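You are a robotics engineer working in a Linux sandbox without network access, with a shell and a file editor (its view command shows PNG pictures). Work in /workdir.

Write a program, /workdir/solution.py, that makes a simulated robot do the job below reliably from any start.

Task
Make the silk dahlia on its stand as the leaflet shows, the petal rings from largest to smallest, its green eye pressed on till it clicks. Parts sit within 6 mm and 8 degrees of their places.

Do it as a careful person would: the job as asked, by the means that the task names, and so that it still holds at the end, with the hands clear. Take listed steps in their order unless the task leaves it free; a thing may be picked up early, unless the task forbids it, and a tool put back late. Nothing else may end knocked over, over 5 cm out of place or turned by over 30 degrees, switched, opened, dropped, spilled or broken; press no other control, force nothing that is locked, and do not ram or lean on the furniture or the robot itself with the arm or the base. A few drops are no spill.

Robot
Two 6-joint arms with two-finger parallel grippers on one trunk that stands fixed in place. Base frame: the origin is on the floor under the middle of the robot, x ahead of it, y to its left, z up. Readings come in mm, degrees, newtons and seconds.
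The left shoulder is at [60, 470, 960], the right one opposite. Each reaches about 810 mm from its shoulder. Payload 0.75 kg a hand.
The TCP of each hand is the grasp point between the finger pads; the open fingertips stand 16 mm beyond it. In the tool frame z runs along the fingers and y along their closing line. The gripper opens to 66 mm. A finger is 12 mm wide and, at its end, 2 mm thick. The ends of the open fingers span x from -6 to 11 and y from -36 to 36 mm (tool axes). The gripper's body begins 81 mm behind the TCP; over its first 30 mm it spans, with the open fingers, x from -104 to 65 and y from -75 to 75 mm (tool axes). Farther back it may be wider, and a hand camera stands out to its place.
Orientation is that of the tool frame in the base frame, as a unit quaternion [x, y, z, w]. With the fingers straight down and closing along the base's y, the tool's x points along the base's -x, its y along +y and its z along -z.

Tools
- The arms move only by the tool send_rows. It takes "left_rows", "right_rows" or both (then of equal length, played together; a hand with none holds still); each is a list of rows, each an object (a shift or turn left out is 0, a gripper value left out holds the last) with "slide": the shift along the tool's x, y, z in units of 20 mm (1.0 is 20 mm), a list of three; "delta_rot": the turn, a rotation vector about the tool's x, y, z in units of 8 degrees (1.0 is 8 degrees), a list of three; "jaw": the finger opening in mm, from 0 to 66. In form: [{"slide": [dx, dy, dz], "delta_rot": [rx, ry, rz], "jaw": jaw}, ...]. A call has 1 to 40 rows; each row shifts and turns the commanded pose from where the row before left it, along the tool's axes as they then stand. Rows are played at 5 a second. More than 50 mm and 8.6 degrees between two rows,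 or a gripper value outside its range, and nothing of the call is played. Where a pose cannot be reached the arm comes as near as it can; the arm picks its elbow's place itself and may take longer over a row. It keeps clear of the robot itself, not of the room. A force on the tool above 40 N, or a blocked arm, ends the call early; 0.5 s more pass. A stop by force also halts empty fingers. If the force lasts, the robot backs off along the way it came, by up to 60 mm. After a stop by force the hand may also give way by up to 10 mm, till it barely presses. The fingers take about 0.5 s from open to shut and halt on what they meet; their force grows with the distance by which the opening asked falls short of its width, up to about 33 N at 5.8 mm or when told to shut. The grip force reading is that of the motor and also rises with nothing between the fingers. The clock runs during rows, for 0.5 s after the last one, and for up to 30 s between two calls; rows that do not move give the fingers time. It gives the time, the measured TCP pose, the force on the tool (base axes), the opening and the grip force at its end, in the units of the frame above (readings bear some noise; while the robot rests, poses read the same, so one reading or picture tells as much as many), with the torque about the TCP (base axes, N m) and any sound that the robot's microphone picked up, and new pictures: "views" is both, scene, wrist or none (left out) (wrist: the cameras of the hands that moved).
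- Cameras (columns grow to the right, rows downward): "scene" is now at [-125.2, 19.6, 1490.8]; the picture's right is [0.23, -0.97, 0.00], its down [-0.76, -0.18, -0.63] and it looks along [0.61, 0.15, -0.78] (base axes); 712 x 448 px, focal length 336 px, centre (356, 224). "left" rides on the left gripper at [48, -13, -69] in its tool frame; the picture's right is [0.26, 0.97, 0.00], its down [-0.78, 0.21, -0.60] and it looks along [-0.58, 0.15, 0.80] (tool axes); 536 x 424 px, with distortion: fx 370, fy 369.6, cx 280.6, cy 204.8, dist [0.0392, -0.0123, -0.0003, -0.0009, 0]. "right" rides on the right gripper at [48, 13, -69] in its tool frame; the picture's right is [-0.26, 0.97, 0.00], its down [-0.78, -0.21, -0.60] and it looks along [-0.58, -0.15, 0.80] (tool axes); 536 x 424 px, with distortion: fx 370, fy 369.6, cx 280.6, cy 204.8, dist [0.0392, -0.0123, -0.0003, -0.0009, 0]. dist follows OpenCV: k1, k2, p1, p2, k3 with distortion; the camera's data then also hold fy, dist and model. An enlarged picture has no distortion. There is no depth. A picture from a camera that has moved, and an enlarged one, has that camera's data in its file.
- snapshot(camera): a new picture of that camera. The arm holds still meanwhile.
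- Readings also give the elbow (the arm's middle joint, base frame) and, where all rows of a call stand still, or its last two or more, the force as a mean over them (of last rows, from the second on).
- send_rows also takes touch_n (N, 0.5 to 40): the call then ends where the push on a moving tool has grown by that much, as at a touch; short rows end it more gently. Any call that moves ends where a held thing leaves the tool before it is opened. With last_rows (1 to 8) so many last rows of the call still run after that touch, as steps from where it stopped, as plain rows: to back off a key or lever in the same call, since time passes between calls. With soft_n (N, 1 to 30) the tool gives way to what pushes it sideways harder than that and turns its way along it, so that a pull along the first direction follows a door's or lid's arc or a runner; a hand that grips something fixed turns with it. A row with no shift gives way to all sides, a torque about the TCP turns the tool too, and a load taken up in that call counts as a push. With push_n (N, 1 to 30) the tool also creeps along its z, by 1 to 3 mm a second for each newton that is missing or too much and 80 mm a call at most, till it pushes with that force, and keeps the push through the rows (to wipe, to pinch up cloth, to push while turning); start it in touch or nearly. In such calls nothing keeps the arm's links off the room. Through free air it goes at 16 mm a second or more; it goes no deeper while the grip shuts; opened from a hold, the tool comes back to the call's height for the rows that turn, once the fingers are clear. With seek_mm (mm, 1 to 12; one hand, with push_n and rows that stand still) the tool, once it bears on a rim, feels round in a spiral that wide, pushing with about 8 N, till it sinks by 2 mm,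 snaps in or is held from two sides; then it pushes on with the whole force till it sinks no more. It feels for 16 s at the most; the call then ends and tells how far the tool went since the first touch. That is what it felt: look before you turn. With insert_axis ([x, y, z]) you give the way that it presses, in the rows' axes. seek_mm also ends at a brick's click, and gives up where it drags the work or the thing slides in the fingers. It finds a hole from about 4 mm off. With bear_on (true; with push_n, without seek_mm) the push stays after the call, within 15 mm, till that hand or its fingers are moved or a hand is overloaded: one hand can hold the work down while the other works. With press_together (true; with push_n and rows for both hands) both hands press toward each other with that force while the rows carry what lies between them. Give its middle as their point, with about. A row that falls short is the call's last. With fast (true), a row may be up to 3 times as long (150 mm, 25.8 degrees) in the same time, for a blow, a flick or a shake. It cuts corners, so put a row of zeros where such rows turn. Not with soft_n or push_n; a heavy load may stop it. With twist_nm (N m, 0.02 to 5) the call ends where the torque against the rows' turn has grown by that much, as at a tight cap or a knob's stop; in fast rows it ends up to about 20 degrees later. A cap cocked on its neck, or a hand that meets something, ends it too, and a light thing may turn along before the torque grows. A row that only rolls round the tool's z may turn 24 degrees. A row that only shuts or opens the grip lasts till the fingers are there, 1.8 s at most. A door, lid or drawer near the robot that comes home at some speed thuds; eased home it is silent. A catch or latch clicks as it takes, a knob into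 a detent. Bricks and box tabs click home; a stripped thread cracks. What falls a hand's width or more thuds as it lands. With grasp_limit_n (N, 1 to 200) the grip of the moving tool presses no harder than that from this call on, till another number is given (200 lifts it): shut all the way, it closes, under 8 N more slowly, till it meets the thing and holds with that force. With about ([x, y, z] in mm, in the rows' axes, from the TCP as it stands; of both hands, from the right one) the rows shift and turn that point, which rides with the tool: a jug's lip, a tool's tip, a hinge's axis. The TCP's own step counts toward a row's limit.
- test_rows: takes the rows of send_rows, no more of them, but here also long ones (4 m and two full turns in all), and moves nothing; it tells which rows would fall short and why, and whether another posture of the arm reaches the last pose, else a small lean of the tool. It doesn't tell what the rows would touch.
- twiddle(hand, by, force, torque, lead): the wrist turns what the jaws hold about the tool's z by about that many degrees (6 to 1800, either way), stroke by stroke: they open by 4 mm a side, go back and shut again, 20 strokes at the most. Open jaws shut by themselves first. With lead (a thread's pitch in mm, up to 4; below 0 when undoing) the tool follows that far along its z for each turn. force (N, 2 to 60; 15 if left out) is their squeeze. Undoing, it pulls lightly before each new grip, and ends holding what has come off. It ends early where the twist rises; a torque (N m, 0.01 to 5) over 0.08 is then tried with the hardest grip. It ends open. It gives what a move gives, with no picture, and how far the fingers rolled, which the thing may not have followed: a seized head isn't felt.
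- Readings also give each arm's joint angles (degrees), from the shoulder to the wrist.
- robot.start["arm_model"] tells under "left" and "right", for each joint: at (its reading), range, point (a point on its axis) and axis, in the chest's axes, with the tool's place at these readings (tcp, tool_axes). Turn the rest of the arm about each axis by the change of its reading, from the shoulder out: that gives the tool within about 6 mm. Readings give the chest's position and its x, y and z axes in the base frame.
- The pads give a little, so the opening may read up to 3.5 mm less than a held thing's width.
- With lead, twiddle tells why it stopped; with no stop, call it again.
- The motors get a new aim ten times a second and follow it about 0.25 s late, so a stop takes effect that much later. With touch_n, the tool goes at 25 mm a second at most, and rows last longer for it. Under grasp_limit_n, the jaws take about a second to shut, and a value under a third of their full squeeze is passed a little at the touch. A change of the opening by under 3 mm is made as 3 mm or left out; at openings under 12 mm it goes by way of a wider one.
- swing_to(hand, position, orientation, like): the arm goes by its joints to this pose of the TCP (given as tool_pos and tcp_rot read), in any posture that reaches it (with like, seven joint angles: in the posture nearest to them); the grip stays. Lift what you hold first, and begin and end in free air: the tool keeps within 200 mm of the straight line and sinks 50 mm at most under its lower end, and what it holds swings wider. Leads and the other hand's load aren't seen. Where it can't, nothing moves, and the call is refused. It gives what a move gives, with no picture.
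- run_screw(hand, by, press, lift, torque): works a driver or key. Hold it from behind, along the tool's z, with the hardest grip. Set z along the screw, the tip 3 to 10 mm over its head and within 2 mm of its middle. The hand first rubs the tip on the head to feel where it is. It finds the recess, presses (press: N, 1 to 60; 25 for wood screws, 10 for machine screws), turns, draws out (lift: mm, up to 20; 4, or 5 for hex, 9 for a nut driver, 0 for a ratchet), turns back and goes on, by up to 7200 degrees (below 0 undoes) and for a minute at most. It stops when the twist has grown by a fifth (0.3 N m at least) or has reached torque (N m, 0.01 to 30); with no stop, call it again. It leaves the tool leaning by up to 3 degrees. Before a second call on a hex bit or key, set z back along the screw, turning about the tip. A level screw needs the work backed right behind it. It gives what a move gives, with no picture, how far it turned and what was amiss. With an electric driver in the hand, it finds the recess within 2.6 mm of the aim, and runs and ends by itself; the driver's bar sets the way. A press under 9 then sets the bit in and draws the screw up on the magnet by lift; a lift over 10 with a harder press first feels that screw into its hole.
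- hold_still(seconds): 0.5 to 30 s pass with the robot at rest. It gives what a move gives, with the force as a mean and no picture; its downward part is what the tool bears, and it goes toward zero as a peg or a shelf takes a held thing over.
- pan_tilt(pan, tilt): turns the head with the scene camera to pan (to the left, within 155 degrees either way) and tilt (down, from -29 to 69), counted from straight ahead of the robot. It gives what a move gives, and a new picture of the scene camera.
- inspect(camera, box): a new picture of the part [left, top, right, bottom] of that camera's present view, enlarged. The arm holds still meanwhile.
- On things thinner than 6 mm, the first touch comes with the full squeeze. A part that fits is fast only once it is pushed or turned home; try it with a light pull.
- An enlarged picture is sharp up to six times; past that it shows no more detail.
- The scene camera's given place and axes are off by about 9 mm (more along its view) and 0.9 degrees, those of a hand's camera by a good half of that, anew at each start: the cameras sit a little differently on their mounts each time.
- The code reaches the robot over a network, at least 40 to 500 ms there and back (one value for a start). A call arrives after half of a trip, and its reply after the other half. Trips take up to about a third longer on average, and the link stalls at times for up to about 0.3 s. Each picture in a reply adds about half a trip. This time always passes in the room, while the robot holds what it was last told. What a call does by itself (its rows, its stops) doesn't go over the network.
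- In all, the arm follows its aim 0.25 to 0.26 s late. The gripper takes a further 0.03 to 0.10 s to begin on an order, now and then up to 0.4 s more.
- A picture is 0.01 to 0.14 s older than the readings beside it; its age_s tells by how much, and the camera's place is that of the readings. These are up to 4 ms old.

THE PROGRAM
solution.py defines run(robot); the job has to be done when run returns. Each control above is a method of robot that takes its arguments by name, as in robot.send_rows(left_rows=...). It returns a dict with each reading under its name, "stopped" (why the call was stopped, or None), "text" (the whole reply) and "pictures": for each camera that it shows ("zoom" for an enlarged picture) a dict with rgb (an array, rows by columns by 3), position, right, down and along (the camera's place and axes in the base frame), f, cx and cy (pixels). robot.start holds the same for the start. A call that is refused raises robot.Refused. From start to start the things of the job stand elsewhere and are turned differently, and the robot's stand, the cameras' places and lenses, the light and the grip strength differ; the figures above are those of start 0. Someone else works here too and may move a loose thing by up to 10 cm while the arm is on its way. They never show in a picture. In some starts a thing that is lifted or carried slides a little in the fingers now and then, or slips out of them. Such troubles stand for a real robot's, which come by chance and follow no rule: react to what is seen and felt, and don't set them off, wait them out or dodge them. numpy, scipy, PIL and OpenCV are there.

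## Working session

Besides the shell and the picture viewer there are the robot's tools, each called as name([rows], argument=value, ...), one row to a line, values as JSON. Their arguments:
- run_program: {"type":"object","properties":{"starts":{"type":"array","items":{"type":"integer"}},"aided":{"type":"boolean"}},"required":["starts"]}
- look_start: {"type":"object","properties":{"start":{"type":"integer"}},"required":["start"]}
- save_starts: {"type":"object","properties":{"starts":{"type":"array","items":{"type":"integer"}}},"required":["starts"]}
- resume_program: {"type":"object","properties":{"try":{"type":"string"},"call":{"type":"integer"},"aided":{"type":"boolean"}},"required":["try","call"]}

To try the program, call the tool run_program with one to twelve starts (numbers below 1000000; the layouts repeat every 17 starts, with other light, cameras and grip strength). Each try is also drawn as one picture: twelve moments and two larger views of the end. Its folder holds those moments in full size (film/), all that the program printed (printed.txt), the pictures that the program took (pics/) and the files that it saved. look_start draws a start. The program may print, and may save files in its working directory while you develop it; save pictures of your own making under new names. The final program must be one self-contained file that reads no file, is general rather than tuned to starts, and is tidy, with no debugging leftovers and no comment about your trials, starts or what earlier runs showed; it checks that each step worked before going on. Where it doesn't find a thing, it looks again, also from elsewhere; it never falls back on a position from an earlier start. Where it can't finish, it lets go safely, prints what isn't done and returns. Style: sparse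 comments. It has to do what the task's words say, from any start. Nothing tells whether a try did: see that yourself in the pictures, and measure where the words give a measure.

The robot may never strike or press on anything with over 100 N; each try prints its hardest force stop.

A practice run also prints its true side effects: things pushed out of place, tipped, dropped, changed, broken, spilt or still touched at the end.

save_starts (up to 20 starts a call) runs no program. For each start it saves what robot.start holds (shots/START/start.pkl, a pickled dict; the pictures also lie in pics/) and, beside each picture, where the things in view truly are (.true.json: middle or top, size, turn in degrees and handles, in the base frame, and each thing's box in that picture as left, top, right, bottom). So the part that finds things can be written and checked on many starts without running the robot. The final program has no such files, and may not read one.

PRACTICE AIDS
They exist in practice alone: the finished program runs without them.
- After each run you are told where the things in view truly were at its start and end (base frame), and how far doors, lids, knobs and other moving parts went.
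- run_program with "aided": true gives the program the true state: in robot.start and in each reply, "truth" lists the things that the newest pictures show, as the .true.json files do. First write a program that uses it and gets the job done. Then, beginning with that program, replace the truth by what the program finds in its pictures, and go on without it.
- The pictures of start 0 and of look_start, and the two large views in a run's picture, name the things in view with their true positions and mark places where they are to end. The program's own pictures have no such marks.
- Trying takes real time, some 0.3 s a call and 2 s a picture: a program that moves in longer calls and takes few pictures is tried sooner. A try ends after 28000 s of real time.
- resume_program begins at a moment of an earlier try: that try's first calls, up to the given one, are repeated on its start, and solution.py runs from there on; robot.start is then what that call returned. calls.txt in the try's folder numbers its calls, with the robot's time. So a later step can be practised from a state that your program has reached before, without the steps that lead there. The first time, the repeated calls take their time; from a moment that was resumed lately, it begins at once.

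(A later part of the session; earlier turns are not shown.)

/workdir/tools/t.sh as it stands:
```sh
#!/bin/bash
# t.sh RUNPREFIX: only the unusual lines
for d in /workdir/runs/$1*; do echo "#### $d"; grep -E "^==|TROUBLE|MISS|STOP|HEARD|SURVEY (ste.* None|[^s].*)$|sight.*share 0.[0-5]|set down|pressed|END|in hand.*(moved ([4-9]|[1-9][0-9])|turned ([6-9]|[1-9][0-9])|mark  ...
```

run_program(starts=[52,64,58,61,63,49,43,34], aided=true)

```text
start 52: the program ran to its end; ended at 1615 s after 852 calls; force stops 0; side effects: none; picture: runs/042_start52/film.png
truly, at the start (base frame, mm): flower stand middle [397.0, -22.0, 760.0], turned 150.0 degrees; dahlia stem middle [570.0, -413.0, 837.0], turned -90.0 degrees; dahlia leaf collar middle [532.0, -295.0, 757.0], turned -90.0 degrees; dahlia leaf collar middle [599.0, -295.0, 757.0], turned -90.0 degrees; dahlia calyx middle [464.0, -254.0, 754.0], turned -90.0 degrees; petal ring middle [564.0, 324.0, 754.0], turned -108.0 degrees; petal ring middle [366.0, 146.0, 758.0], turned -164.0 degrees; petal ring middle [299.0, 351.0, 757.0], turned -160.0 degrees; petal ring middle [561.0, 175.0, 761.0], turned -135.0 degrees; petal ring middle [349.0, -265.0, 762.0], turned 27.0 degrees; petal ring middle [418.0, -447.0, 760.0], turned 105.0 degrees; stamen crown middle [523.0, -434.0, 755.0], turned 156.0 degrees; flower eye middle [593.0, -478.0, 747.0], turned -56.0 degrees; dahlia trimmings board middle [483.0, -334.0, 757.0], turned -90.0 degrees; dahlia parts board middle [452.0, 232.0, 747.0], turned -93.0 degrees; dahlia leaflet middle [753.0, -85.0, 873.0], turned -89.0 degrees
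truly, at the end (base frame, mm): flower stand middle [397.0, -22.0, 760.0], turned 150.0 degrees; dahlia leaf collar middle [395.0, -23.0, 829.0], turned 55.0 degrees; dahlia leaf collar middle [396.0, -22.0, 811.0], turned -125.0 degrees; petal ring middle [396.0, -23.0, 856.0], turned -4.0 degrees; petal ring middle [394.0, -24.0, 869.0], turned 10.0 degrees; petal ring middle [395.0, -24.0, 881.0], turned 29.0 degrees; petal ring middle [394.0, -24.0, 891.0], turned 83.0 degrees; petal ring middle [395.0, -24.0, 900.0], turned -51.0 degrees; petal ring middle [394.0, -24.0, 907.0], turned -90.0 degrees; stamen crown middle [394.0, -24.0, 911.0], turned -151.0 degrees; flower eye middle [394.0, -24.0, 921.0], turned -176.0 degrees; dahlia trimmings board middle [480.0, -336.0, 757.0], turned -90.0 degrees

start 64: the program ran to its end; ended at 1367 s after 833 calls; force stops 0; side effects: none; picture: runs/042_start64/film.png
truly, at the start (base frame, mm): flower stand middle [378.0, 20.0, 760.0], turned -20.0 degrees; dahlia stem middle [502.0, -308.0, 837.0], turned -90.0 degrees; dahlia leaf collar middle [463.0, -190.0, 757.0], turned -90.0 degrees; dahlia leaf collar middle [579.0, -160.0, 751.0], turned 91.0 degrees; dahlia calyx middle [255.0, -353.0, 749.0], turned -8.0 degrees; petal ring middle [530.0, 422.0, 754.0], turned 68.0 degrees; petal ring middle [381.0, 241.0, 758.0], turned -79.0 degrees; petal ring middle [364.0, 373.0, 760.0], turned 115.0 degrees; petal ring middle [516.0, 252.0, 761.0], turned -79.0 degrees; petal ring middle [295.0, -112.0, 762.0], turned 135.0 degrees; petal ring middle [296.0, -227.0, 760.0], turned 45.0 degrees; stamen crown middle [536.0, -264.0, 755.0], turned 96.0 degrees; flower eye middle [310.0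, -297.0, 755.0], turned 57.0 degrees; dahlia trimmings board middle [415.0, -230.0, 757.0], turned -90.0 degrees; dahlia parts board middle [419.0, 311.0, 747.0], turned -79.0 degrees
truly, at the end (base frame, mm): flower stand middle [378.0, 20.0, 760.0], turned -20.0 degrees; dahlia leaf collar middle [376.0, 19.0, 811.0], turned 85.0 degrees; dahlia leaf collar middle [376.0, 19.0, 829.0], turned 86.0 degrees; petal ring middle [375.0, 19.0, 856.0], turned 61.0 degrees; petal ring middle [375.0, 19.0, 869.0], turned -6.0 degrees; petal ring middle [375.0, 20.0, 881.0], turned 172.0 degrees; petal ring middle [374.0, 20.0, 891.0], turned 55.0 degrees; petal ring middle [374.0, 19.0, 900.0], turned -16.0 degrees; petal ring middle [374.0, 20.0, 907.0], turned -60.0 degrees; stamen crown middle [374.0, 20.0, 911.0], turned -53.0 degrees; flower eye middle [374.0, 20.0, 921.0], turned -173.0 degrees; dahlia parts board middle [419.0, 311.0, 747.0], turned -79.0 degrees

start 58: the program ran to its end; ended at 1134 s after 757 calls; force stops 0; side effects: none; picture: runs/042_start58/film.png
truly, at the start (base frame, mm): flower stand middle [414.0, 54.0, 760.0], turned -13.0 degrees; dahlia stem middle [602.0, -308.0, 837.0], turned -90.0 degrees; dahlia leaf collar middle [569.0, -196.0, 757.0], turned 77.0 degrees; dahlia leaf collar middle [630.0, -190.0, 757.0], turned -90.0 degrees; dahlia calyx middle [495.0, -150.0, 754.0], turned -90.0 degrees; petal ring middle [661.0, 471.0, 754.0], turned -36.0 degrees; petal ring middle [476.0, 274.0, 758.0], turned 125.0 degrees; petal ring middle [484.0, 468.0, 760.0], turned -73.0 degrees; petal ring middle [360.0, 418.0, 754.0], turned -19.0 degrees; petal ring middle [385.0, -97.0, 755.0], turned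 111.0 degrees; petal ring middle [411.0, -363.0, 753.0], turned 60.0 degrees; stamen crown middle [459.0, -254.0, 755.0], turned -123.0 degrees; flower eye middle [641.0, -313.0, 755.0], turned 131.0 degrees; dahlia trimmings board middle [515.0, -230.0, 757.0], turned -90.0 degrees; dahlia parts board middle [531.0, 381.0, 747.0], turned -90.0 degrees
truly, at the end (base frame, mm): flower stand middle [414.0, 54.0, 760.0], turned -13.0 degrees; dahlia leaf collar middle [415.0, 52.0, 829.0], turned 124.0 degrees; dahlia leaf collar middle [415.0, 52.0, 811.0], turned -55.0 degrees; dahlia calyx middle [415.0, 51.0, 844.0], turned -9.0 degrees; petal ring middle [415.0, 51.0, 856.0], turned 52.0 degrees; petal ring middle [415.0, 52.0, 869.0], turned -74.0 degrees; petal ring middle [415.0, 51.0, 881.0], turned 149.0 degrees; petal ring middle [415.0, 50.0, 891.0], turned -147.0 degrees; petal ring middle [415.0, 50.0, 900.0], turned 20.0 degrees; petal ring middle [415.0, 51.0, 907.0], turned -97.0 degrees; stamen crown middle [415.0, 50.0, 911.0], turned 9.0 degrees; flower eye middle [416.0, 50.0, 921.0], turned -84.0 degrees; dahlia parts board middle [531.0, 381.0, 747.0], turned -90.0 degrees

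start 61: the program ran to its end; ended at 1261 s after 821 calls; force stops 0; side effects: none; picture: runs/042_start61/film.png
truly, at the start (base frame, mm): flower stand middle [467.0, 85.0, 760.0], turned 151.0 degrees; dahlia stem middle [555.0, -283.0, 837.0], turned -96.0 degrees; dahlia leaf collar middle [529.0, -161.0, 757.0], turned -96.0 degrees; dahlia leaf collar middle [595.0, -168.0, 757.0], turned -96.0 degrees; dahlia calyx middle [323.0, -116.0, 750.0], turned 93.0 degrees; petal ring middle [558.0, 495.0, 754.0], turned -89.0 degrees; petal ring middle [348.0, 314.0, 758.0], turned 106.0 degrees; petal ring middle [340.0, 507.0, 760.0], turned -24.0 degrees; petal ring middle [481.0, 334.0, 761.0], turned 122.0 degrees; petal ring middle [333.0, -201.0, 762.0], turned 72.0 degrees; petal ring middle [393.0, -319.0, 754.0], turned -158.0 degrees; stamen crown middle [459.0, -306.0, 755.0], turned 175.0 degrees; flower eye middle [589.0, -255.0, 755.0], turned 40.0 degrees; dahlia trimmings board middle [477.0, -196.0, 757.0], turned -96.0 degrees; dahlia parts board middle [434.0, 401.0, 747.0], turned -87.0 degrees
truly, at the end (base frame, mm): flower stand middle [467.0, 85.0, 760.0], turned 151.0 degrees; dahlia leaf collar middle [468.0, 85.0, 811.0], turned -35.0 degrees; dahlia leaf collar middle [468.0, 85.0, 829.0], turned -35.0 degrees; petal ring middle [469.0, 85.0, 856.0], turned 47.0 degrees; petal ring middle [469.0, 84.0, 869.0], turned -166.0 degrees; petal ring middle [470.0, 84.0, 881.0], turned 33.0 degrees; petal ring middle [470.0, 84.0, 891.0], turned -160.0 degrees; petal ring middle [470.0, 85.0, 900.0], turned -110.0 degrees; petal ring middle [470.0, 85.0, 907.0], turned 5.0 degrees; stamen crown middle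 [470.0, 84.0, 911.0], turned -30.0 degrees; flower eye middle [470.0, 84.0, 921.0], turned 64.0 degrees; dahlia parts board middle [434.0, 401.0, 747.0], turned -87.0 degrees

start 63: the program ran to its end; ended at 1313 s after 740 calls; force stops 0; side effects: none; picture: runs/042_start63/film.png
truly, at the start (base frame, mm): flower stand middle [487.0, 68.0, 760.0], turned -36.0 degrees; dahlia stem middle [552.0, -358.0, 837.0], turned -90.0 degrees; dahlia leaf collar middle [488.0, -148.0, 751.0], turned 107.0 degrees; dahlia leaf collar middle [578.0, -180.0, 757.0], turned 85.0 degrees; dahlia calyx middle [711.0, -326.0, 746.0], turned 99.0 degrees; petal ring middle [584.0, 381.0, 754.0], turned -26.0 degrees; petal ring middle [334.0, 172.0, 758.0], turned -12.0 degrees; petal ring middle [384.0, 416.0, 759.0], turned -46.0 degrees; petal ring middle [550.0, 214.0, 761.0], turned -90.0 degrees; petal ring middle [393.0, -197.0, 762.0], turned 75.0 degrees; petal ring middle [387.0, -375.0, 760.0], turned -161.0 degrees; stamen crown middle [558.0, -399.0, 755.0], turned 32.0 degrees; flower eye middle [502.0, -339.0, 755.0], turned -42.0 degrees; dahlia parts board middle [465.0, 290.0, 747.0], turned -90.0 degrees; dahlia trimmings board middle [465.0, -280.0, 757.0], turned -90.0 degrees
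truly, at the end (base frame, mm): flower stand middle [487.0, 68.0, 760.0], turned -36.0 degrees; dahlia leaf collar middle [486.0, 68.0, 811.0], turned 114.0 degrees; petal ring middle [484.0, 68.0, 856.0], turned 88.0 degrees; petal ring middle [484.0, 68.0, 869.0], turned -63.0 degrees; petal ring middle [484.0, 68.0, 881.0], turned -133.0 degrees; petal ring middle [484.0, 68.0, 891.0], turned 34.0 degrees; petal ring middle [484.0, 68.0, 900.0], turned -153.0 degrees; petal ring middle [484.0, 68.0, 907.0], turned 60.0 degrees; stamen crown middle [484.0, 68.0, 911.0], turned 10.0 degrees; flower eye middle [484.0, 67.0, 921.0], turned 72.0 degrees; dahlia parts board middle [464.0, 290.0, 747.0], turned -90.0 degrees; dahlia trimmings board middle [465.0, -280.0, 757.0], turned -90.0 degrees

start 49: the program ran to its end; ended at 1181 s after 753 calls; force stops 0; side effects: none; picture: runs/042_start49/film.png
truly, at the start (base frame, mm): flower stand middle [380.0, 71.0, 760.0], turned 163.0 degrees; dahlia stem middle [562.0, -280.0, 837.0], turned -89.0 degrees; dahlia leaf collar middle [522.0, -162.0, 757.0], turned -89.0 degrees; dahlia leaf collar middle [589.0, -162.0, 757.0], turned -89.0 degrees; dahlia calyx middle [438.0, -98.0, 754.0], turned 44.0 degrees; petal ring middle [510.0, 406.0, 754.0], turned -5.0 degrees; petal ring middle [347.0, 308.0, 758.0], turned -96.0 degrees; petal ring middle [307.0, 464.0, 760.0], turned 43.0 degrees; petal ring middle [517.0, 267.0, 758.0], turned -109.0 degrees; petal ring middle [355.0, -89.0, 762.0], turned 89.0 degrees; petal ring middle [384.0, -311.0, 760.0], turned 25.0 degrees; stamen crown middle [487.0, -279.0, 755.0], turned 152.0 degrees; flower eye middle [388.0, -243.0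, 755.0], turned -38.0 degrees; dahlia trimmings board middle [474.0, -203.0, 757.0], turned -89.0 degrees; dahlia parts board middle [443.0, 397.0, 747.0], turned -90.0 degrees
truly, at the end (base frame, mm): flower stand middle [380.0, 71.0, 760.0], turned 163.0 degrees; dahlia leaf collar middle [381.0, 69.0, 811.0], turned -22.0 degrees; dahlia leaf collar middle [381.0, 69.0, 829.0], turned -23.0 degrees; dahlia calyx middle [382.0, 68.0, 844.0], turned -9.0 degrees; petal ring middle [382.0, 69.0, 856.0], turned 92.0 degrees; petal ring middle [382.0, 68.0, 869.0], turned -40.0 degrees; petal ring middle [382.0, 68.0, 881.0], turned 65.0 degrees; petal ring middle [382.0, 68.0, 891.0], turned -160.0 degrees; petal ring middle [382.0, 68.0, 900.0], turned 0.0 degrees; petal ring middle [382.0, 67.0, 907.0], turned -116.0 degrees; stamen crown middle [383.0, 67.0, 911.0], turned -75.0 degrees; flower eye middle [382.0, 67.0, 921.0], turned 177.0 degrees; dahlia parts board middle [443.0, 397.0, 747.0], turned -90.0 degrees

start 43: the program ran to its end; ended at 1242 s after 721 calls; force stops 0; side effects: none; picture: runs/042_start43/film.png
truly, at the start (base frame, mm): flower stand middle [457.0, -10.0, 760.0], turned 129.0 degrees; dahlia stem middle [558.0, -321.0, 837.0], turned -91.0 degrees; dahlia leaf collar middle [521.0, -202.0, 757.0], turned -91.0 degrees; dahlia leaf collar middle [588.0, -203.0, 757.0], turned -91.0 degrees; dahlia calyx middle [453.0, -161.0, 754.0], turned -91.0 degrees; petal ring middle [547.0, 394.0, 754.0], turned -87.0 degrees; petal ring middle [397.0, 243.0, 758.0], turned -65.0 degrees; petal ring middle [367.0, 434.0, 760.0], turned -52.0 degrees; petal ring middle [580.0, 260.0, 761.0], turned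 171.0 degrees; petal ring middle [336.0, -147.0, 762.0], turned 101.0 degrees; petal ring middle [608.0, -351.0, 760.0], turned -51.0 degrees; stamen crown middle [394.0, -346.0, 755.0], turned -153.0 degrees; flower eye middle [361.0, -231.0, 755.0], turned 22.0 degrees; dahlia trimmings board middle [472.0, -241.0, 757.0], turned -91.0 degrees; dahlia parts board middle [468.0, 334.0, 747.0], turned -87.0 degrees
truly, at the end (base frame, mm): flower stand middle [457.0, -10.0, 760.0], turned 129.0 degrees; dahlia leaf collar middle [457.0, -10.0, 811.0], turned -103.0 degrees; dahlia leaf collar middle [456.0, -9.0, 829.0], turned -103.0 degrees; dahlia calyx middle [455.0, -9.0, 844.0], turned -128.0 degrees; petal ring middle [455.0, -10.0, 856.0], turned -20.0 degrees; petal ring middle [454.0, -9.0, 869.0], turned 138.0 degrees; petal ring middle [455.0, -9.0, 881.0], turned 50.0 degrees; petal ring middle [454.0, -10.0, 891.0], turned -105.0 degrees; petal ring middle [454.0, -9.0, 900.0], turned -85.0 degrees; petal ring middle [454.0, -9.0, 907.0], turned -37.0 degrees; stamen crown middle [454.0, -10.0, 911.0], turned -17.0 degrees; flower eye middle [454.0, -9.0, 921.0], turned 145.0 degrees; dahlia parts board middle [468.0, 334.0, 747.0], turned -87.0 degrees

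start 34: the program ran to its end; ended at 1288 s after 702 calls; force stops 0; side effects: none; picture: runs/042_start34/film.png
truly, at the start (base frame, mm): flower stand middle [484.0, -75.0, 760.0], turned 155.0 degrees; dahlia stem middle [652.0, -358.0, 837.0], turned -90.0 degrees; dahlia leaf collar middle [613.0, -240.0, 757.0], turned -90.0 degrees; dahlia leaf collar middle [710.0, -249.0, 757.0], turned 178.0 degrees; dahlia calyx middle [520.0, -244.0, 754.0], turned -176.0 degrees; petal ring middle [636.0, 403.0, 751.0], turned 94.0 degrees; petal ring middle [502.0, 157.0, 757.0], turned 125.0 degrees; petal ring middle [457.0, 392.0, 760.0], turned 159.0 degrees; petal ring middle [661.0, 165.0, 761.0], turned 29.0 degrees; petal ring middle [436.0, -332.0, 762.0], turned -141.0 degrees; petal ring middle [714.0, -317.0, 760.0], turned 15.0 degrees; stamen crown middle [552.0, -406.0, 752.0], turned 108.0 degrees; flower eye middle [502.0, -316.0, 755.0], turned -178.0 degrees; dahlia trimmings board middle [565.0, -280.0, 757.0], turned -90.0 degrees; dahlia parts board middle [567.0, 278.0, 747.0], turned -93.0 degrees
truly, at the end (base frame, mm): flower stand middle [484.0, -75.0, 760.0], turned 155.0 degrees; dahlia stem middle [486.0, -75.0, 835.0], turned -49.0 degrees; dahlia leaf collar middle [486.0, -76.0, 829.0], turned -61.0 degrees; dahlia leaf collar middle [486.0, -75.0, 811.0], turned -71.0 degrees; petal ring middle [487.0, -75.0, 856.0], turned 92.0 degrees; petal ring middle [487.0, -75.0, 869.0], turned 159.0 degrees; petal ring middle [487.0, -75.0, 881.0], turned -77.0 degrees; petal ring middle [661.0, 165.0, 761.0], turned 29.0 degrees; petal ring middle [436.0, -332.0, 762.0], turned -140.0 degrees; petal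 ring middle [714.0, -317.0, 760.0], turned 15.0 degrees; stamen crown middle [552.0, -406.0, 752.0], turned 108.0 degrees
Stopped, as the stem's tip is not where it was expected. Not in place: 82 mm ring, 62 mm ring, 48 mm ring, stamen crown, eye.
```

```bash
cd /workdir; sed -i 's/sight.\*(tip|share 0.\[0-5\])/sight.*share 0.[0-5]/; s/moved (\[2-9\]|/moved ([4-9]|/' tools/t.sh; sed -i 's/| awk/| grep -v -E "SURVEY .*\\] \\[|SURVEY stem None None|HEARD snap" | awk/' tools/t.sh; tools/t.sh 042
```

```text
#### /workdir/runs/042_start34
== align []
  [101]    sight stand's hole [477.54 -68.22 776.18] share 0.50
== set_stem []
  [114]    sight stem's tip [ 614.35 -337.62  934.82] share 0.41
  [114] TROUBLE the stem's tip is not where it was expected
  [132]    sight stem's tip [ 618.01 -345.97  919.29] share 0.46
  [132] TROUBLE the stem's tip is not where it was expected
== put_on ['124 mm ring']
  [396] HEARD thud
  [396] STOP stopped in row 15 (left hand): the held thing left the tool; the commanded pose is now the measured one
  [396] TROUBLE stopped in row 15 (left hand): the held thing left the tool; the commanded pose is now the measured one
== put_on ['96 mm ring']
  [545] MISS [ 3.5  -3.93  0.25] [ 4.4 -6.6  7.2]
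== put_on ['82 mm ring']
  [579]    sight stem's tip [486.44 -75.78 923.43] share 0.00
  [579] TROUBLE the stem's tip is not where it was expected
  [596]    sight stem's tip [486.44 -75.78 923.43] share 0.00
  [596] TROUBLE the stem's tip is not where it was expected
  [613]    sight stem's tip [486.44 -75.78 923.43] share 0.00
  [613] TROUBLE the stem's tip is not where it was expected
  [630]    sight stem's tip [486.44 -75.78 923.43] share 0.00
  [630] TROUBLE the stem's tip is not where it was expected
  [647]    sight stem's tip [486.44 -75.78 923.43] share 0.00
  [647] TROUBLE the stem's tip is not where it was expected
  [664]    sight stem's tip [486.44 -75.78 923.43] share 0.00
  [664] TROUBLE the stem's tip is not where it was expected
  [681]    sight stem's tip [486.44 -75.78 923.43] share 0.00
  [681] TROUBLE the stem's tip is not where it was expected
  [698]    sight stem's tip [486.44 -75.78 923.43] share 0.00
  [698] TROUBLE the stem's tip is not where it was expected
END calls 702 cpu 73
#### /workdir/runs/042_start43
== put_on ['eye']
  [711] pressed [ -0.56  -0.41 -11.26] [ 2.5  5.1 13.3]
END calls 721 cpu 65
#### /workdir/runs/042_start49
== put_on ['stamen crown']
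  [642] TROUBLE the stamen crown is not where it was seen
== put_on ['eye']
  [743] pressed [ -0.56  -0.78 -11.24] [ 0.3  0.3 10.5]
END calls 753 cpu 73
#### /workdir/runs/042_start52
== set_stem []
  [139]    sight stand's hole [397.11 -25.16 777.6 ] share 0.59
  [145]    sight stand's hole [397.89 -25.14 776.57] share 0.53
== put_on ['eye']
  [728] TROUBLE the eye has to be taken anew
  [733] set down eye [ 527.5  -518.5   749.21] tilt 101
  [756] NOTE stand moved [-24.3   -2.09   0.  ] [-0.01  0.25  0.  ]
  [780] TROUBLE the eye is not where it was seen
  [798] NOTE stand moved [-24.36  -2.02   0.  ] [0.   0.67 0.  ]
  [842] pressed [-0.37  0.01 -9.62] [1.8 2.3 9.1]
END calls 852 cpu 76
#### /workdir/runs/042_start58
== put_on ['eye']
  [674] TROUBLE a place is out of the right hand's reach
  [679] set down eye [ 525.5  -536.5   748.37] tilt 11
  [703] NOTE stand moved [-26.71  -3.36   0.  ] [ 0.35 -0.05  0.  ]
  [747] pressed [  0.79  -0.34 -10.95] [0.8 1.1 9.7]
END calls 757 cpu 73
#### /workdir/runs/042_start61
== set_stem []
  [152] MISS
== put_on ['48 mm ring']
  [615] in hand [ 1.42 -0.39 25.6 ] moved 6.1 turned 0.0 lean 39.8 side 0.5 seen 39.9 0.9 mark 0.98 45.2
== put_on ['eye']
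  [704] TROUBLE a place is out of the right hand's reach
  [709] set down eye [ 521.5  -559.5   748.44] tilt 11
  [744] STOP stopped in row 13 (right hand): the arm was blocked (hand on something outside); the commanded pose is now the measur
  [744] TROUBLE stopped in row 13 (right hand): the arm was blocked (hand on something outside); the commanded pose is now the mea
  [811] pressed [ 0.62  0.3  -9.41] [ 3.2  2.4 14. ]
END calls 821 cpu 76
#### /workdir/runs/042_start63
== put_on ['stamen crown']
  [661] MISS [ 0.29 -0.46 -9.57] [-2.4 -1.6  0.2]
== put_on ['eye']
  [730] pressed [-0.09 -1.02 -8.65] [ 1.4  0.3 12.2]
END calls 740 cpu 62
#### /workdir/runs/042_start64
== set_stem []
  [144] TROUBLE the stem's foot is not to be seen
  [185] MISS
== put_on ['62 mm ring']
  [621] in hand [-1.5   0.32 29.6 ] moved 5.8 turned 2.7 lean 42.0 side -2.5 seen 42.8 -2.6 mark 1.00 58.5
  [638] MISS [ 0.53  0.51 -9.15] [0.7 3.4 1.4]
  [660] MISS [-0.12  0.17 -9.37] [1.  3.7 1.1]
== put_on ['stamen crown']
  [753] in hand [ 5.09 -0.43 18.69] moved 2.7 turned 6.4 lean 39.3 side 2.0 seen 39.8 2.6 mark 0.96 27.7
== put_on ['eye']
  [823] pressed [  0.04  -0.58 -10.74] [ 0.8  3.5 10.8]
END calls 833 cpu 71
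```

```bash
cd /workdir && ls && wc -l src/*.py && cat build.sh && cat tools/t.sh tools/p.sh && ls runs | tail -20
```

```text
__pycache__
build.sh
lib0.py
pics
runs
shots
solution.py
src
start0
tools
  297 src/a_motion.py
   86 src/b_plan.py
  130 src/c_view.py
  224 src/d_find.py
   50 src/dev.py
  155 src/e_hand.py
  173 src/f_table.py
  646 src/g_job.py
 1761 total
#!/bin/bash
# dev build: build.sh [run part]
cd /workdir; cat src/[a-y]_*.py "$@" src/dev.py > solution.py; python3 -m py_compile solution.py
#!/bin/bash
# t.sh RUNPREFIX: only the unusual lines
for d in /workdir/runs/$1*; do echo "#### $d"; grep -E "^==|TROUBLE|MISS|STOP|HEARD|SURVEY (ste.* None|[^s].*)$|sight.*share 0.[0-5]|set down|pressed|END|in hand.*(moved ([4-9]|[1-9][0-9])|turned ([6-9]|[1-9][0-9])|mark 0\.[0-3])|NOTE" $d/notes.txt | grep -v -E "SURVEY .*\] \[|SURVEY stem None None|HEARD snap" | awk '/^==/{h=$0;next}{if(h){print h;h=""};print}' | cut -c1-${2:-130}; done
#!/bin/bash
# p.sh start [from-pattern]: printed text of the last run of a start
f=$(ls -d /workdir/runs/*_start$1 | tail -1)/notes.txt
if [ -n "$2" ]; then sed -n "/$2/,\$p" $f; else cat $f; fi
040_start22
040_start23
040_start25
040_start30
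041_start35
041_start37
041_start41
041_start44
041_start46
041_start47
041_start48
041_start50
042_start34
042_start43
042_start49
042_start52
042_start58
042_start61
042_start63
042_start64
```

```bash
cd /workdir && cat src/a_motion.py src/b_plan.py
```

```text
import copy

import cv2
import numpy as np
from scipy import ndimage
from scipy.optimize import least_squares, linear_sum_assignment
from scipy.spatial.transform import Rotation

UP = np.array([0.0, 0.0, 1.0])
HANDS = ("left", "right")


class Trouble(Exception):
    """A step did not work."""


def unit(v):
    v = np.asarray(v, float)
    return v / np.linalg.norm(v, axis=-1, keepdims=True)


def norm(v):
    return np.linalg.norm(v, axis=-1)


def turn(vector):
    return Rotation.from_rotvec(vector, degrees=True).as_matrix()


def turn_of(matrix):
    return Rotation.from_matrix(matrix).as_rotvec(degrees=True)


def angle(a, b):
    return np.degrees(np.arccos(np.clip(np.sum(unit(a) * unit(b), -1), -1, 1)))


def turn_onto(a, b):
    axis = np.cross(a, b)
    return turn(unit(axis) * angle(a, b)) if norm(axis) > 1e-9 else np.eye(3)


def heading(degrees):
    a = np.radians(degrees)
    return np.stack([np.cos(a), np.sin(a), np.zeros_like(a)], -1)


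def across(v, axis):
    return v - np.sum(v * axis, -1, keepdims=True) * axis


def cross_axes(axis):
    u = unit(np.cross(axis, [0, 1, 0] if abs(axis[1]) < 0.9 else [1, 0, 0]))
    return u, np.cross(axis, u)


def leaning(axis, toward, lean):
    """Tool axes with the fingers leaning off -axis and the hand camera on top."""
    toward = unit(across(toward, axis))
    c, s = np.cos(np.radians(lean)), np.sin(np.radians(lean))
    x, z = toward * c + axis * s, toward * s - axis * c
    return np.stack([x, np.cross(z, x), z], -1)


def leanings(axis, leans):
    """Tool axes for these leans toward all sides, and the lean of each."""
    return np.array([leaning(axis, toward, lean) for lean in leans for toward in circle(0, axis, 1, 72)]), np.repeat(leans, 72)


def lean_of(axis):
    """The lean of the fingers against an axis that is given in the tool's frame."""
    return np.degrees(np.arctan2(axis[0], -axis[2]))


class Arm:
    """Kinematics, and moves that allow for the sag and friction of the joints."""

    LOW = np.array([-170, -100, 16, -168, -100, -170.0])
    HIGH = np.array([170, 67, 170, 168, 120, 170.0])

    def __init__(self, robot, hand):
        self.robot, self.hand = robot, hand
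        model = robot.start["arm_model"][hand]
        points = np.array(model["point"]) + robot.start["chest position"]
        tcp = np.array(model["tcp"]) + robot.start["chest position"]
        self.shoulder = points[1]
        self.links = norm(np.diff([points[1], points[3], points[5], tcp], axis=0))
        self.crook = np.degrees(np.arctan2(60, 300))
        self.signs = np.array([-1, 1, 1, -1, 1, -1] if hand == "left" else [1] * 6)
        self.side = 1 if hand == "left" else -1
        self.zero, self.aim, self.bias, self.offset = np.zeros(6), np.zeros(6), np.zeros(3), np.zeros(3)
        self.read(robot.start)
        self.fix, self.way, self.heard_click = np.zeros((6, 2)), np.zeros(6), False
        self.aim = self.q + self.slack(self.q)[0]
        self.doubt = np.tile(np.diag([0.3, 0.15]) ** 2, (6, 1, 1))

    def read(self, reply):
        name = self.hand + "_"
        self.reply = reply
        self.width = reply[name + "gripper_width"]
        self.force = np.array(reply[name + "contact_force"], float)
        self.motors = np.array(reply[name + "joint angles"])[[0, 1, 3, 4, 5, 6]] * self.signs
        self.told = np.array(reply[name + "tool_pos"], float), Rotation.from_quat(reply[name + "tcp_rot"]).as_matrix()
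        self.locate(self.told[0] + self.bias, self.told[1])

    def locate(self, p, R):
        """The true pose from one that the motors give."""
        self.motors = self.ik(p + self.offset, R, self.motors)
        self.correct(self.zero)

    def correct(self, zero, shift=0.0):
        """Set the joints' offsets, and shift the whole arm."""
        self.aim, self.zero = self.aim + zero - self.zero, zero
        self.shoulder, self.offset = self.shoulder + shift, self.offset + shift
        self.q = self.motors + self.zero
        self.p, self.R = self.fk(self.q)

    def chain(self, q):
        """Elbow, wrist, TCP and tool axes."""
        q = np.asarray(q, float)
        out = heading(q[..., 0])
        upper, fore = np.radians(q[..., 1:2] + self.crook), np.radians(q[..., 1:2] + q[..., 2:3])
        elbow = self.shoulder + self.links[0] * (out * np.sin(upper) + UP * np.cos(upper))
        wrist = elbow + self.links[1] * (out * np.sin(fore) + UP * np.cos(fore))
        R = self.forearm(q[..., 0], q[..., 1] + q[..., 2])
        R = R @ Rotation.from_euler("ZYZ", q[..., 3:], degrees=True).as_matrix()
        return elbow, wrist, wrist + self.links[2] * R[..., 2], R

    @staticmethod
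    def forearm(waist, slope):
        return Rotation.from_euler("ZY", np.stack([waist, slope], -1), degrees=True).as_matrix()

    def fk(self, q):
        return self.chain(q)[2:]

    def ik(self, p, R, near=None):
        """Joint angles, elbow up; out of reach the elbow comes out straight."""
        a, b, c = self.links
        w = p - c * R[..., 2] - self.shoulder
        far = np.minimum(norm(w), a + b - 1e-6)
        waist = np.degrees(np.arctan2(w[..., 1], w[..., 0]))
        slope = np.degrees(np.arctan2(norm(w[..., :2]), w[..., 2]))
        upper = slope - np.degrees(np.arccos(np.clip((a * a + far * far - b * b) / (2 * a * far), -1, 1)))
        fore = slope + np.degrees(np.arccos(np.clip((b * b + far * far - a * a) / (2 * b * far), -1, 1)))
        M = np.swapaxes(self.forearm(waist, fore), -1, -2) @ R
        wrist = np.degrees([np.arctan2(M[..., 1, 2], M[..., 0, 2]), np.arccos(np.clip(M[..., 2, 2], -1, 1)),
                            np.arctan2(M[..., 2, 1], -M[..., 2, 0])])
        q = np.stack([waist, upper - self.crook, fore - upper + self.crook, *wrist], -1)
        if near is None:
            return q
        both = np.array([q, q * [1, 1, 1, 1, -1, 1] + [0, 0, 0, 180, 0, 180]])
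        both = near + (both - near + 180) % 360 - 180
        return both[np.argmin(norm(both - near))]

    def margin(self, q):
        return np.minimum(q - self.zero - self.LOW, self.HIGH - q + self.zero).min(-1)

    def slack(self, q):
        """Sag and half the friction band of each joint, in degrees of command."""
        load = norm((self.chain(q)[1] - self.shoulder)[:2]) / 420
        sag = np.array([0, -load, -0.5 * np.sin(np.radians(q[1] + q[2])), 0, -0.05, 0])
        band = np.array([0.12, 0.35 + 0.38 * load, 0.43, 0.2, 0.2, 0.22])
        return sag + self.fix[:, 0], np.maximum(band + self.fix[:, 1], 0.03)

    def rows(self, start, goal):
        """The fewest rows from one aim to another, and the aim after each."""
        count = int(np.abs(goal - start).max() / 12)
        while True:
            count += 1
            aims = np.linspace(start, goal, count + 1)
            p, R = self.fk(aims - self.zero)
            slides = np.einsum("nji,nj->ni", R[:-1], np.diff(p, axis=0))
            turns = turn_of(np.swapaxes(R[:-1], 1, 2) @ R[1:])
            if norm(slides).max() < 46 and norm(turns).max() < 8.3:
                return [({"slide": (slide / 20).tolist(), "delta_rot": (spin / 8).tolist()}, aim)
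                        for slide, spin, aim in zip(slides, turns, aims[1:])]

    def send(self, aims, jaw=None, rest=1, **options):
        aims = [self.aim, *aims]
        steps = [step for pair in zip(aims, aims[1:]) for step in self.rows(*pair)] + [({}, aims[-1]) for _ in range(rest)]
        if jaw is not None:
            steps[0][0]["jaw"] = float(np.clip(jaw, 0, 66))
        for first in range(0, len(steps), 40):
            rows, aims = zip(*steps[first:first + 40])
            self.read(self.robot.send_rows(**{self.hand + "_rows": list(rows)}, **options))
            self.aim = aims[-1]
            self.heard_click |= any(word in str(self.reply.get("heard")) for word in ("snap", "click"))
            if self.reply["stopped"] or "out of reach" in self.reply["text"]:
                self.aim, self.way = self.q, np.zeros(6)
                self.doubt[:, 0, 0] += 1
                raise Trouble(self.reply["stopped"] or "the arm fell short of a pose")

    def follow(self, path, jaw=None, **options):
        """Go through joint angles; each joint's command leads by its friction."""
        start, path = self.q, np.array(path)
        ways = np.diff(np.vstack([start, path]), axis=0)
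        ways = np.clip(ways * len(path) / [0.03, 0.03, 0.04, 0.1, 0.1, 0.1], -1, 1)
        aims = []
        for q, way in zip([start, *path], [ways[0], *ways]):
            sag, band = self.slack(q)
            aims.append(q + sag + band * way)
        self.way = ways[-1]
        self.send(aims, jaw, **options)
        self.learn(path[-1] - self.q, ways[-1], norm(path[-1] - start))

    def learn(self, short, way, travel):
        """Update each joint's sag and friction; a stretched arm tells little about them."""
        bend = np.sin(np.radians(np.clip(1.5 * (self.q[2] - self.crook), 3, 90)))
        noise = np.array([0.1, 0.1 / bend, 0.18 / bend, 0.4, 0.3 / bend, 0.4]) ** 2
        for j in range(6):
            self.doubt[j] += np.diag([0.03 ** 2 + min(0.008 * travel, 0.3) ** 2, 0.01 ** 2])
            if abs(way[j]) == 1:
                h = np.array([1, way[j]])
                gain = self.doubt[j] @ h / (h @ self.doubt[j] @ h + noise[j])
                self.fix[j] += gain * np.clip(short[j], -2, 2)
                self.doubt[j] -= np.outer(gain, h @ self.doubt[j])

    def line(self, p, R, step):
        spin = turn_of(R @ self.R.T)
        count = int(max(norm(p - self.p) / step, norm(spin) / 6)) + 1
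        path = [self.q]
        for s in np.arange(1, count + 1) / count:
            path.append(self.ik(self.p + (p - self.p) * s, turn(spin * s) @ self.R, path[-1]))
        return np.array(path[1:])

    def move(self, p, R=None, step=20, **options):
        path = self.line(np.asarray(p, float), self.R if R is None else R, step)
        if self.margin(path).min() < min(self.margin(self.q), 0) - 3.5:
            raise Trouble("a pose is out of reach")
        self.follow(path, **options)

    def rise(self, height):
        """Go straight up, and inward as far as the arm's length calls for."""
        goals = self.p + UP * height - heading(self.q[0]) * np.linspace(0, 2 * height, 15)[:, None]
        self.move(goals[np.argmax(np.minimum(self.ik(goals, self.R)[:, 2], 21))], step=10)

    def creep(self, goal, point, way=-UP, within=0.4):
        """A short step of a point of the tool: onward with the arm, sideways with the wrist, whose friction is least."""
        miss = goal - self.at(point)
        p, R = self.fk(self.q + 0.01 * np.eye(6)[3:5])
        step = np.linalg.solve(np.vstack([(p + R @ point - self.at(point)) / 0.01, way]).T, miss)
        if norm(across(miss, way)) < within:
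            step = np.array([0, 0, miss @ way])
        p, R = self.fk(self.aim)
        aim = self.ik(p + way * max(step[2], 0), R, self.aim)
        aim[3:5] += 0.8 * step[:2]
        turning = np.where(np.abs(aim - self.aim) > 0.06, np.sign(aim - self.aim), self.way)
        aim[3:5] += 0.125 * (turning - self.way)[3:5] * step[:2].any()
        self.way = turning
        self.send(np.linspace(self.aim, aim, int(norm(miss) / 4) + 2)[1:])

    def lower(self, goal, point, heights, way=-UP, within=0.4):
        """Creep through these heights over the goal; False if something blocks the way."""
        for height in heights:
            self.creep(goal - way * height, point, way, within)
            if self.force[2] > 6.5:
                return False
        return True

    def hover(self, goal, point, height, within, way=-UP):
        for _ in range(8):
            if self.aside(goal, point, way) > within:
                self.creep(goal - way * height, point, way)

    def sink(self, goal, point, depth):
        """Go down past the goal in small steps; False if the load lands there."""
        for _ in range(9):
            height = (self.at(point) - goal)[2]
            if height < -depth or not self.lower(goal, point, [height - 2.5], within=0.9 if height > 1 else 5):
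                break
        return (self.at(point) - goal)[2] < -depth

    def unload(self):
        """Take the push off the tool, so that it doesn't jump when it comes free."""
        if self.force[2] > 4:
            self.follow([self.q])

    def aside(self, goal, point, way=-UP):
        return norm(across(goal - self.at(point), way))

    def at(self, point):
        return self.p + self.R @ point

    def arc(self, start, goal):
        (p0, R0), (p1, R1) = self.fk(start), self.fk(goal)
        count = int(max(norm(p1 - p0) / 35, np.abs(goal - start).max() / 7)) + 1
        return np.linspace(start, goal, count + 1)[1:]

    def swing(self, q):
        p, R = self.fk(q - self.zero)
        self.read(self.robot.swing_to(hand=self.hand, position=p.tolist(),
                                      orientation=Rotation.from_matrix(R).as_quat().tolist(),
                                      like=np.insert(q * self.signs, 2, 0).tolist()))
        self.aim = np.array(q, float)

    def grip(self, jaw, **options):
        self.send([], jaw, rest=2, **options)


TABLE = 740.0
BOARD, STAND_TOP = TABLE + 8, TABLE + 40
AREA = (200, 860), (-640, 660)
PARK = np.array([0, -35, 115, 0, 90, 0.0])
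# The hand as balls in tool axes: x, y, z, radius.
HAND_BALLS = np.array(
    [(0, s * y, z, r) for s in (-1, 1) for y, z, r in ((20, -25, 19), (24, -52, 28), (28, -90, 28), (58, -90, 26))]
    + [(52, 0, -76, 27), (-84, 12, -112, 26), (-84, -12, -112, 26), (-50, 0, -115, 24), (0, 0, -92, 30),
       (0, 0, -130, 38), (0, 0, -165, 38), (0, 0, -200, 42)], float)
NO_LOAD = np.array([[0, 0, 8, 8.0]])


def gap_to(points, posts):
    """Distance from points to upright posts (x, y, radius, top); below zero inside."""
    gap = np.full(points.shape[:-1], np.inf)
    for x, y, radius, top in posts:
        aside, above = norm(points[..., :2] - [x, y]) - radius, points[..., 2] - top
        gap = np.minimum(gap, np.hypot(np.maximum(aside, 0), np.maximum(above, 0)) + np.minimum(np.maximum(aside, above), 0))
    return gap


def body(arm, q, load=np.zeros((0, 4))):
    """Centres and radii of the balls that make up the forearm, the hand and its load."""
    elbow, wrist, tcp, R = arm.chain(np.atleast_2d(q))
    balls = np.vstack([HAND_BALLS, load])
    hand = tcp[:, None] + np.einsum("nij,kj->nki", R, balls[:, :3])
    links = wrist[:, None] + (elbow - wrist)[:, None] * np.linspace(0.15, 1, 6)[:, None]
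    return np.concatenate([hand, links], 1), np.r_[balls[:, 3], [38] * 6]


def shadow(arm, q):
    """An arm as posts for the other one to keep off."""
    points, radii = body(arm, q, NO_LOAD)
    return [(x, y, radius + 10, z + radius + 10) for (x, y, z), radius in zip(points[0], radii)]


def clearance(arm, q, posts, load=np.zeros((0, 4))):
    """Least gap between the arm with its load and the table, the robot's platform or the posts."""
    points, radii = body(arm, q, load)
    gap = np.minimum(points[..., 2] - TABLE - 8, gap_to(points, [*posts, (*arm.shoulder[:2], 75, 1000)]))
    gap = np.minimum(gap, np.hypot(np.maximum(points[..., 0] - 180, 0), np.maximum(points[..., 2] - 836, 0)))
    return (gap - radii).min(1)


def rate_poses(arm, p, R, posts):
    """Joint angles and a cost for each pose; the cost is infinite where it can't be used."""
    q = arm.ik(p, R)
    gap, margin = clearance(arm, q, posts), arm.margin(q)
    cost = (np.maximum(25 - gap, 0) / 8) ** 2 + (np.maximum(14 - margin, 0) / 5) ** 2
    cost += (np.maximum(32 - q[:, 4], 0) / 7) ** 2 + (q[:, 3] / 70) ** 2
    return q, np.where((gap > 3) & (margin > 0) & (q[:, 4] > 12), cost, np.inf)


def route(arm, goal, posts, load=NO_LOAD):
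    """A path of joint angles to the goal that keeps off the posts."""
    def lifted(q, height):
        p, R = arm.fk(q)
        path = [q]
        for z in np.arange(p[2] + 30, height + 30, 30):
            for pull in (0, 15, 30, 60):
                spot = np.r_[p[:2], min(z, height)] - heading(q[0]) * pull
                step = arm.ik(spot, R, path[-1])
                if arm.margin(step) > 0:
                    p = spot
                    path.append(step)
                    break
        return path

    ends = arm.fk(np.array([arm.q, goal]))[0]
    tight = clearance(arm, [arm.q, goal], posts, load)
    best = None
    for height in (0, 830, 880, 930, 970, 1000, 1030, 1060, 1100, 1150):
        rise, fall = lifted(arm.q, height), lifted(goal, height)[::-1]
        path = np.array([*rise[1:], *arm.arc(rise[-1], fall[0]), *fall[1:]])
        dense = np.linspace(np.vstack([arm.q, path[:-1]]), path, 4)[1:].reshape(-1, 6)
        tcp = arm.fk(dense)[0]
        away = norm(tcp[:, None, :2] - ends[:, :2])
        spare = clearance(arm, dense, posts, load) - np.minimum((tight + 0.5 * away).min(1) - 4, 25)
        spare = min(spare.min(), (tcp[:, 2] - np.minimum((ends[:, 2] + away).min(1) - 5, 825)).min())
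        if best is None or spare > best[0] + 1:
            best = spare, path
        if spare >= 0:
            break
    return best[1]
```

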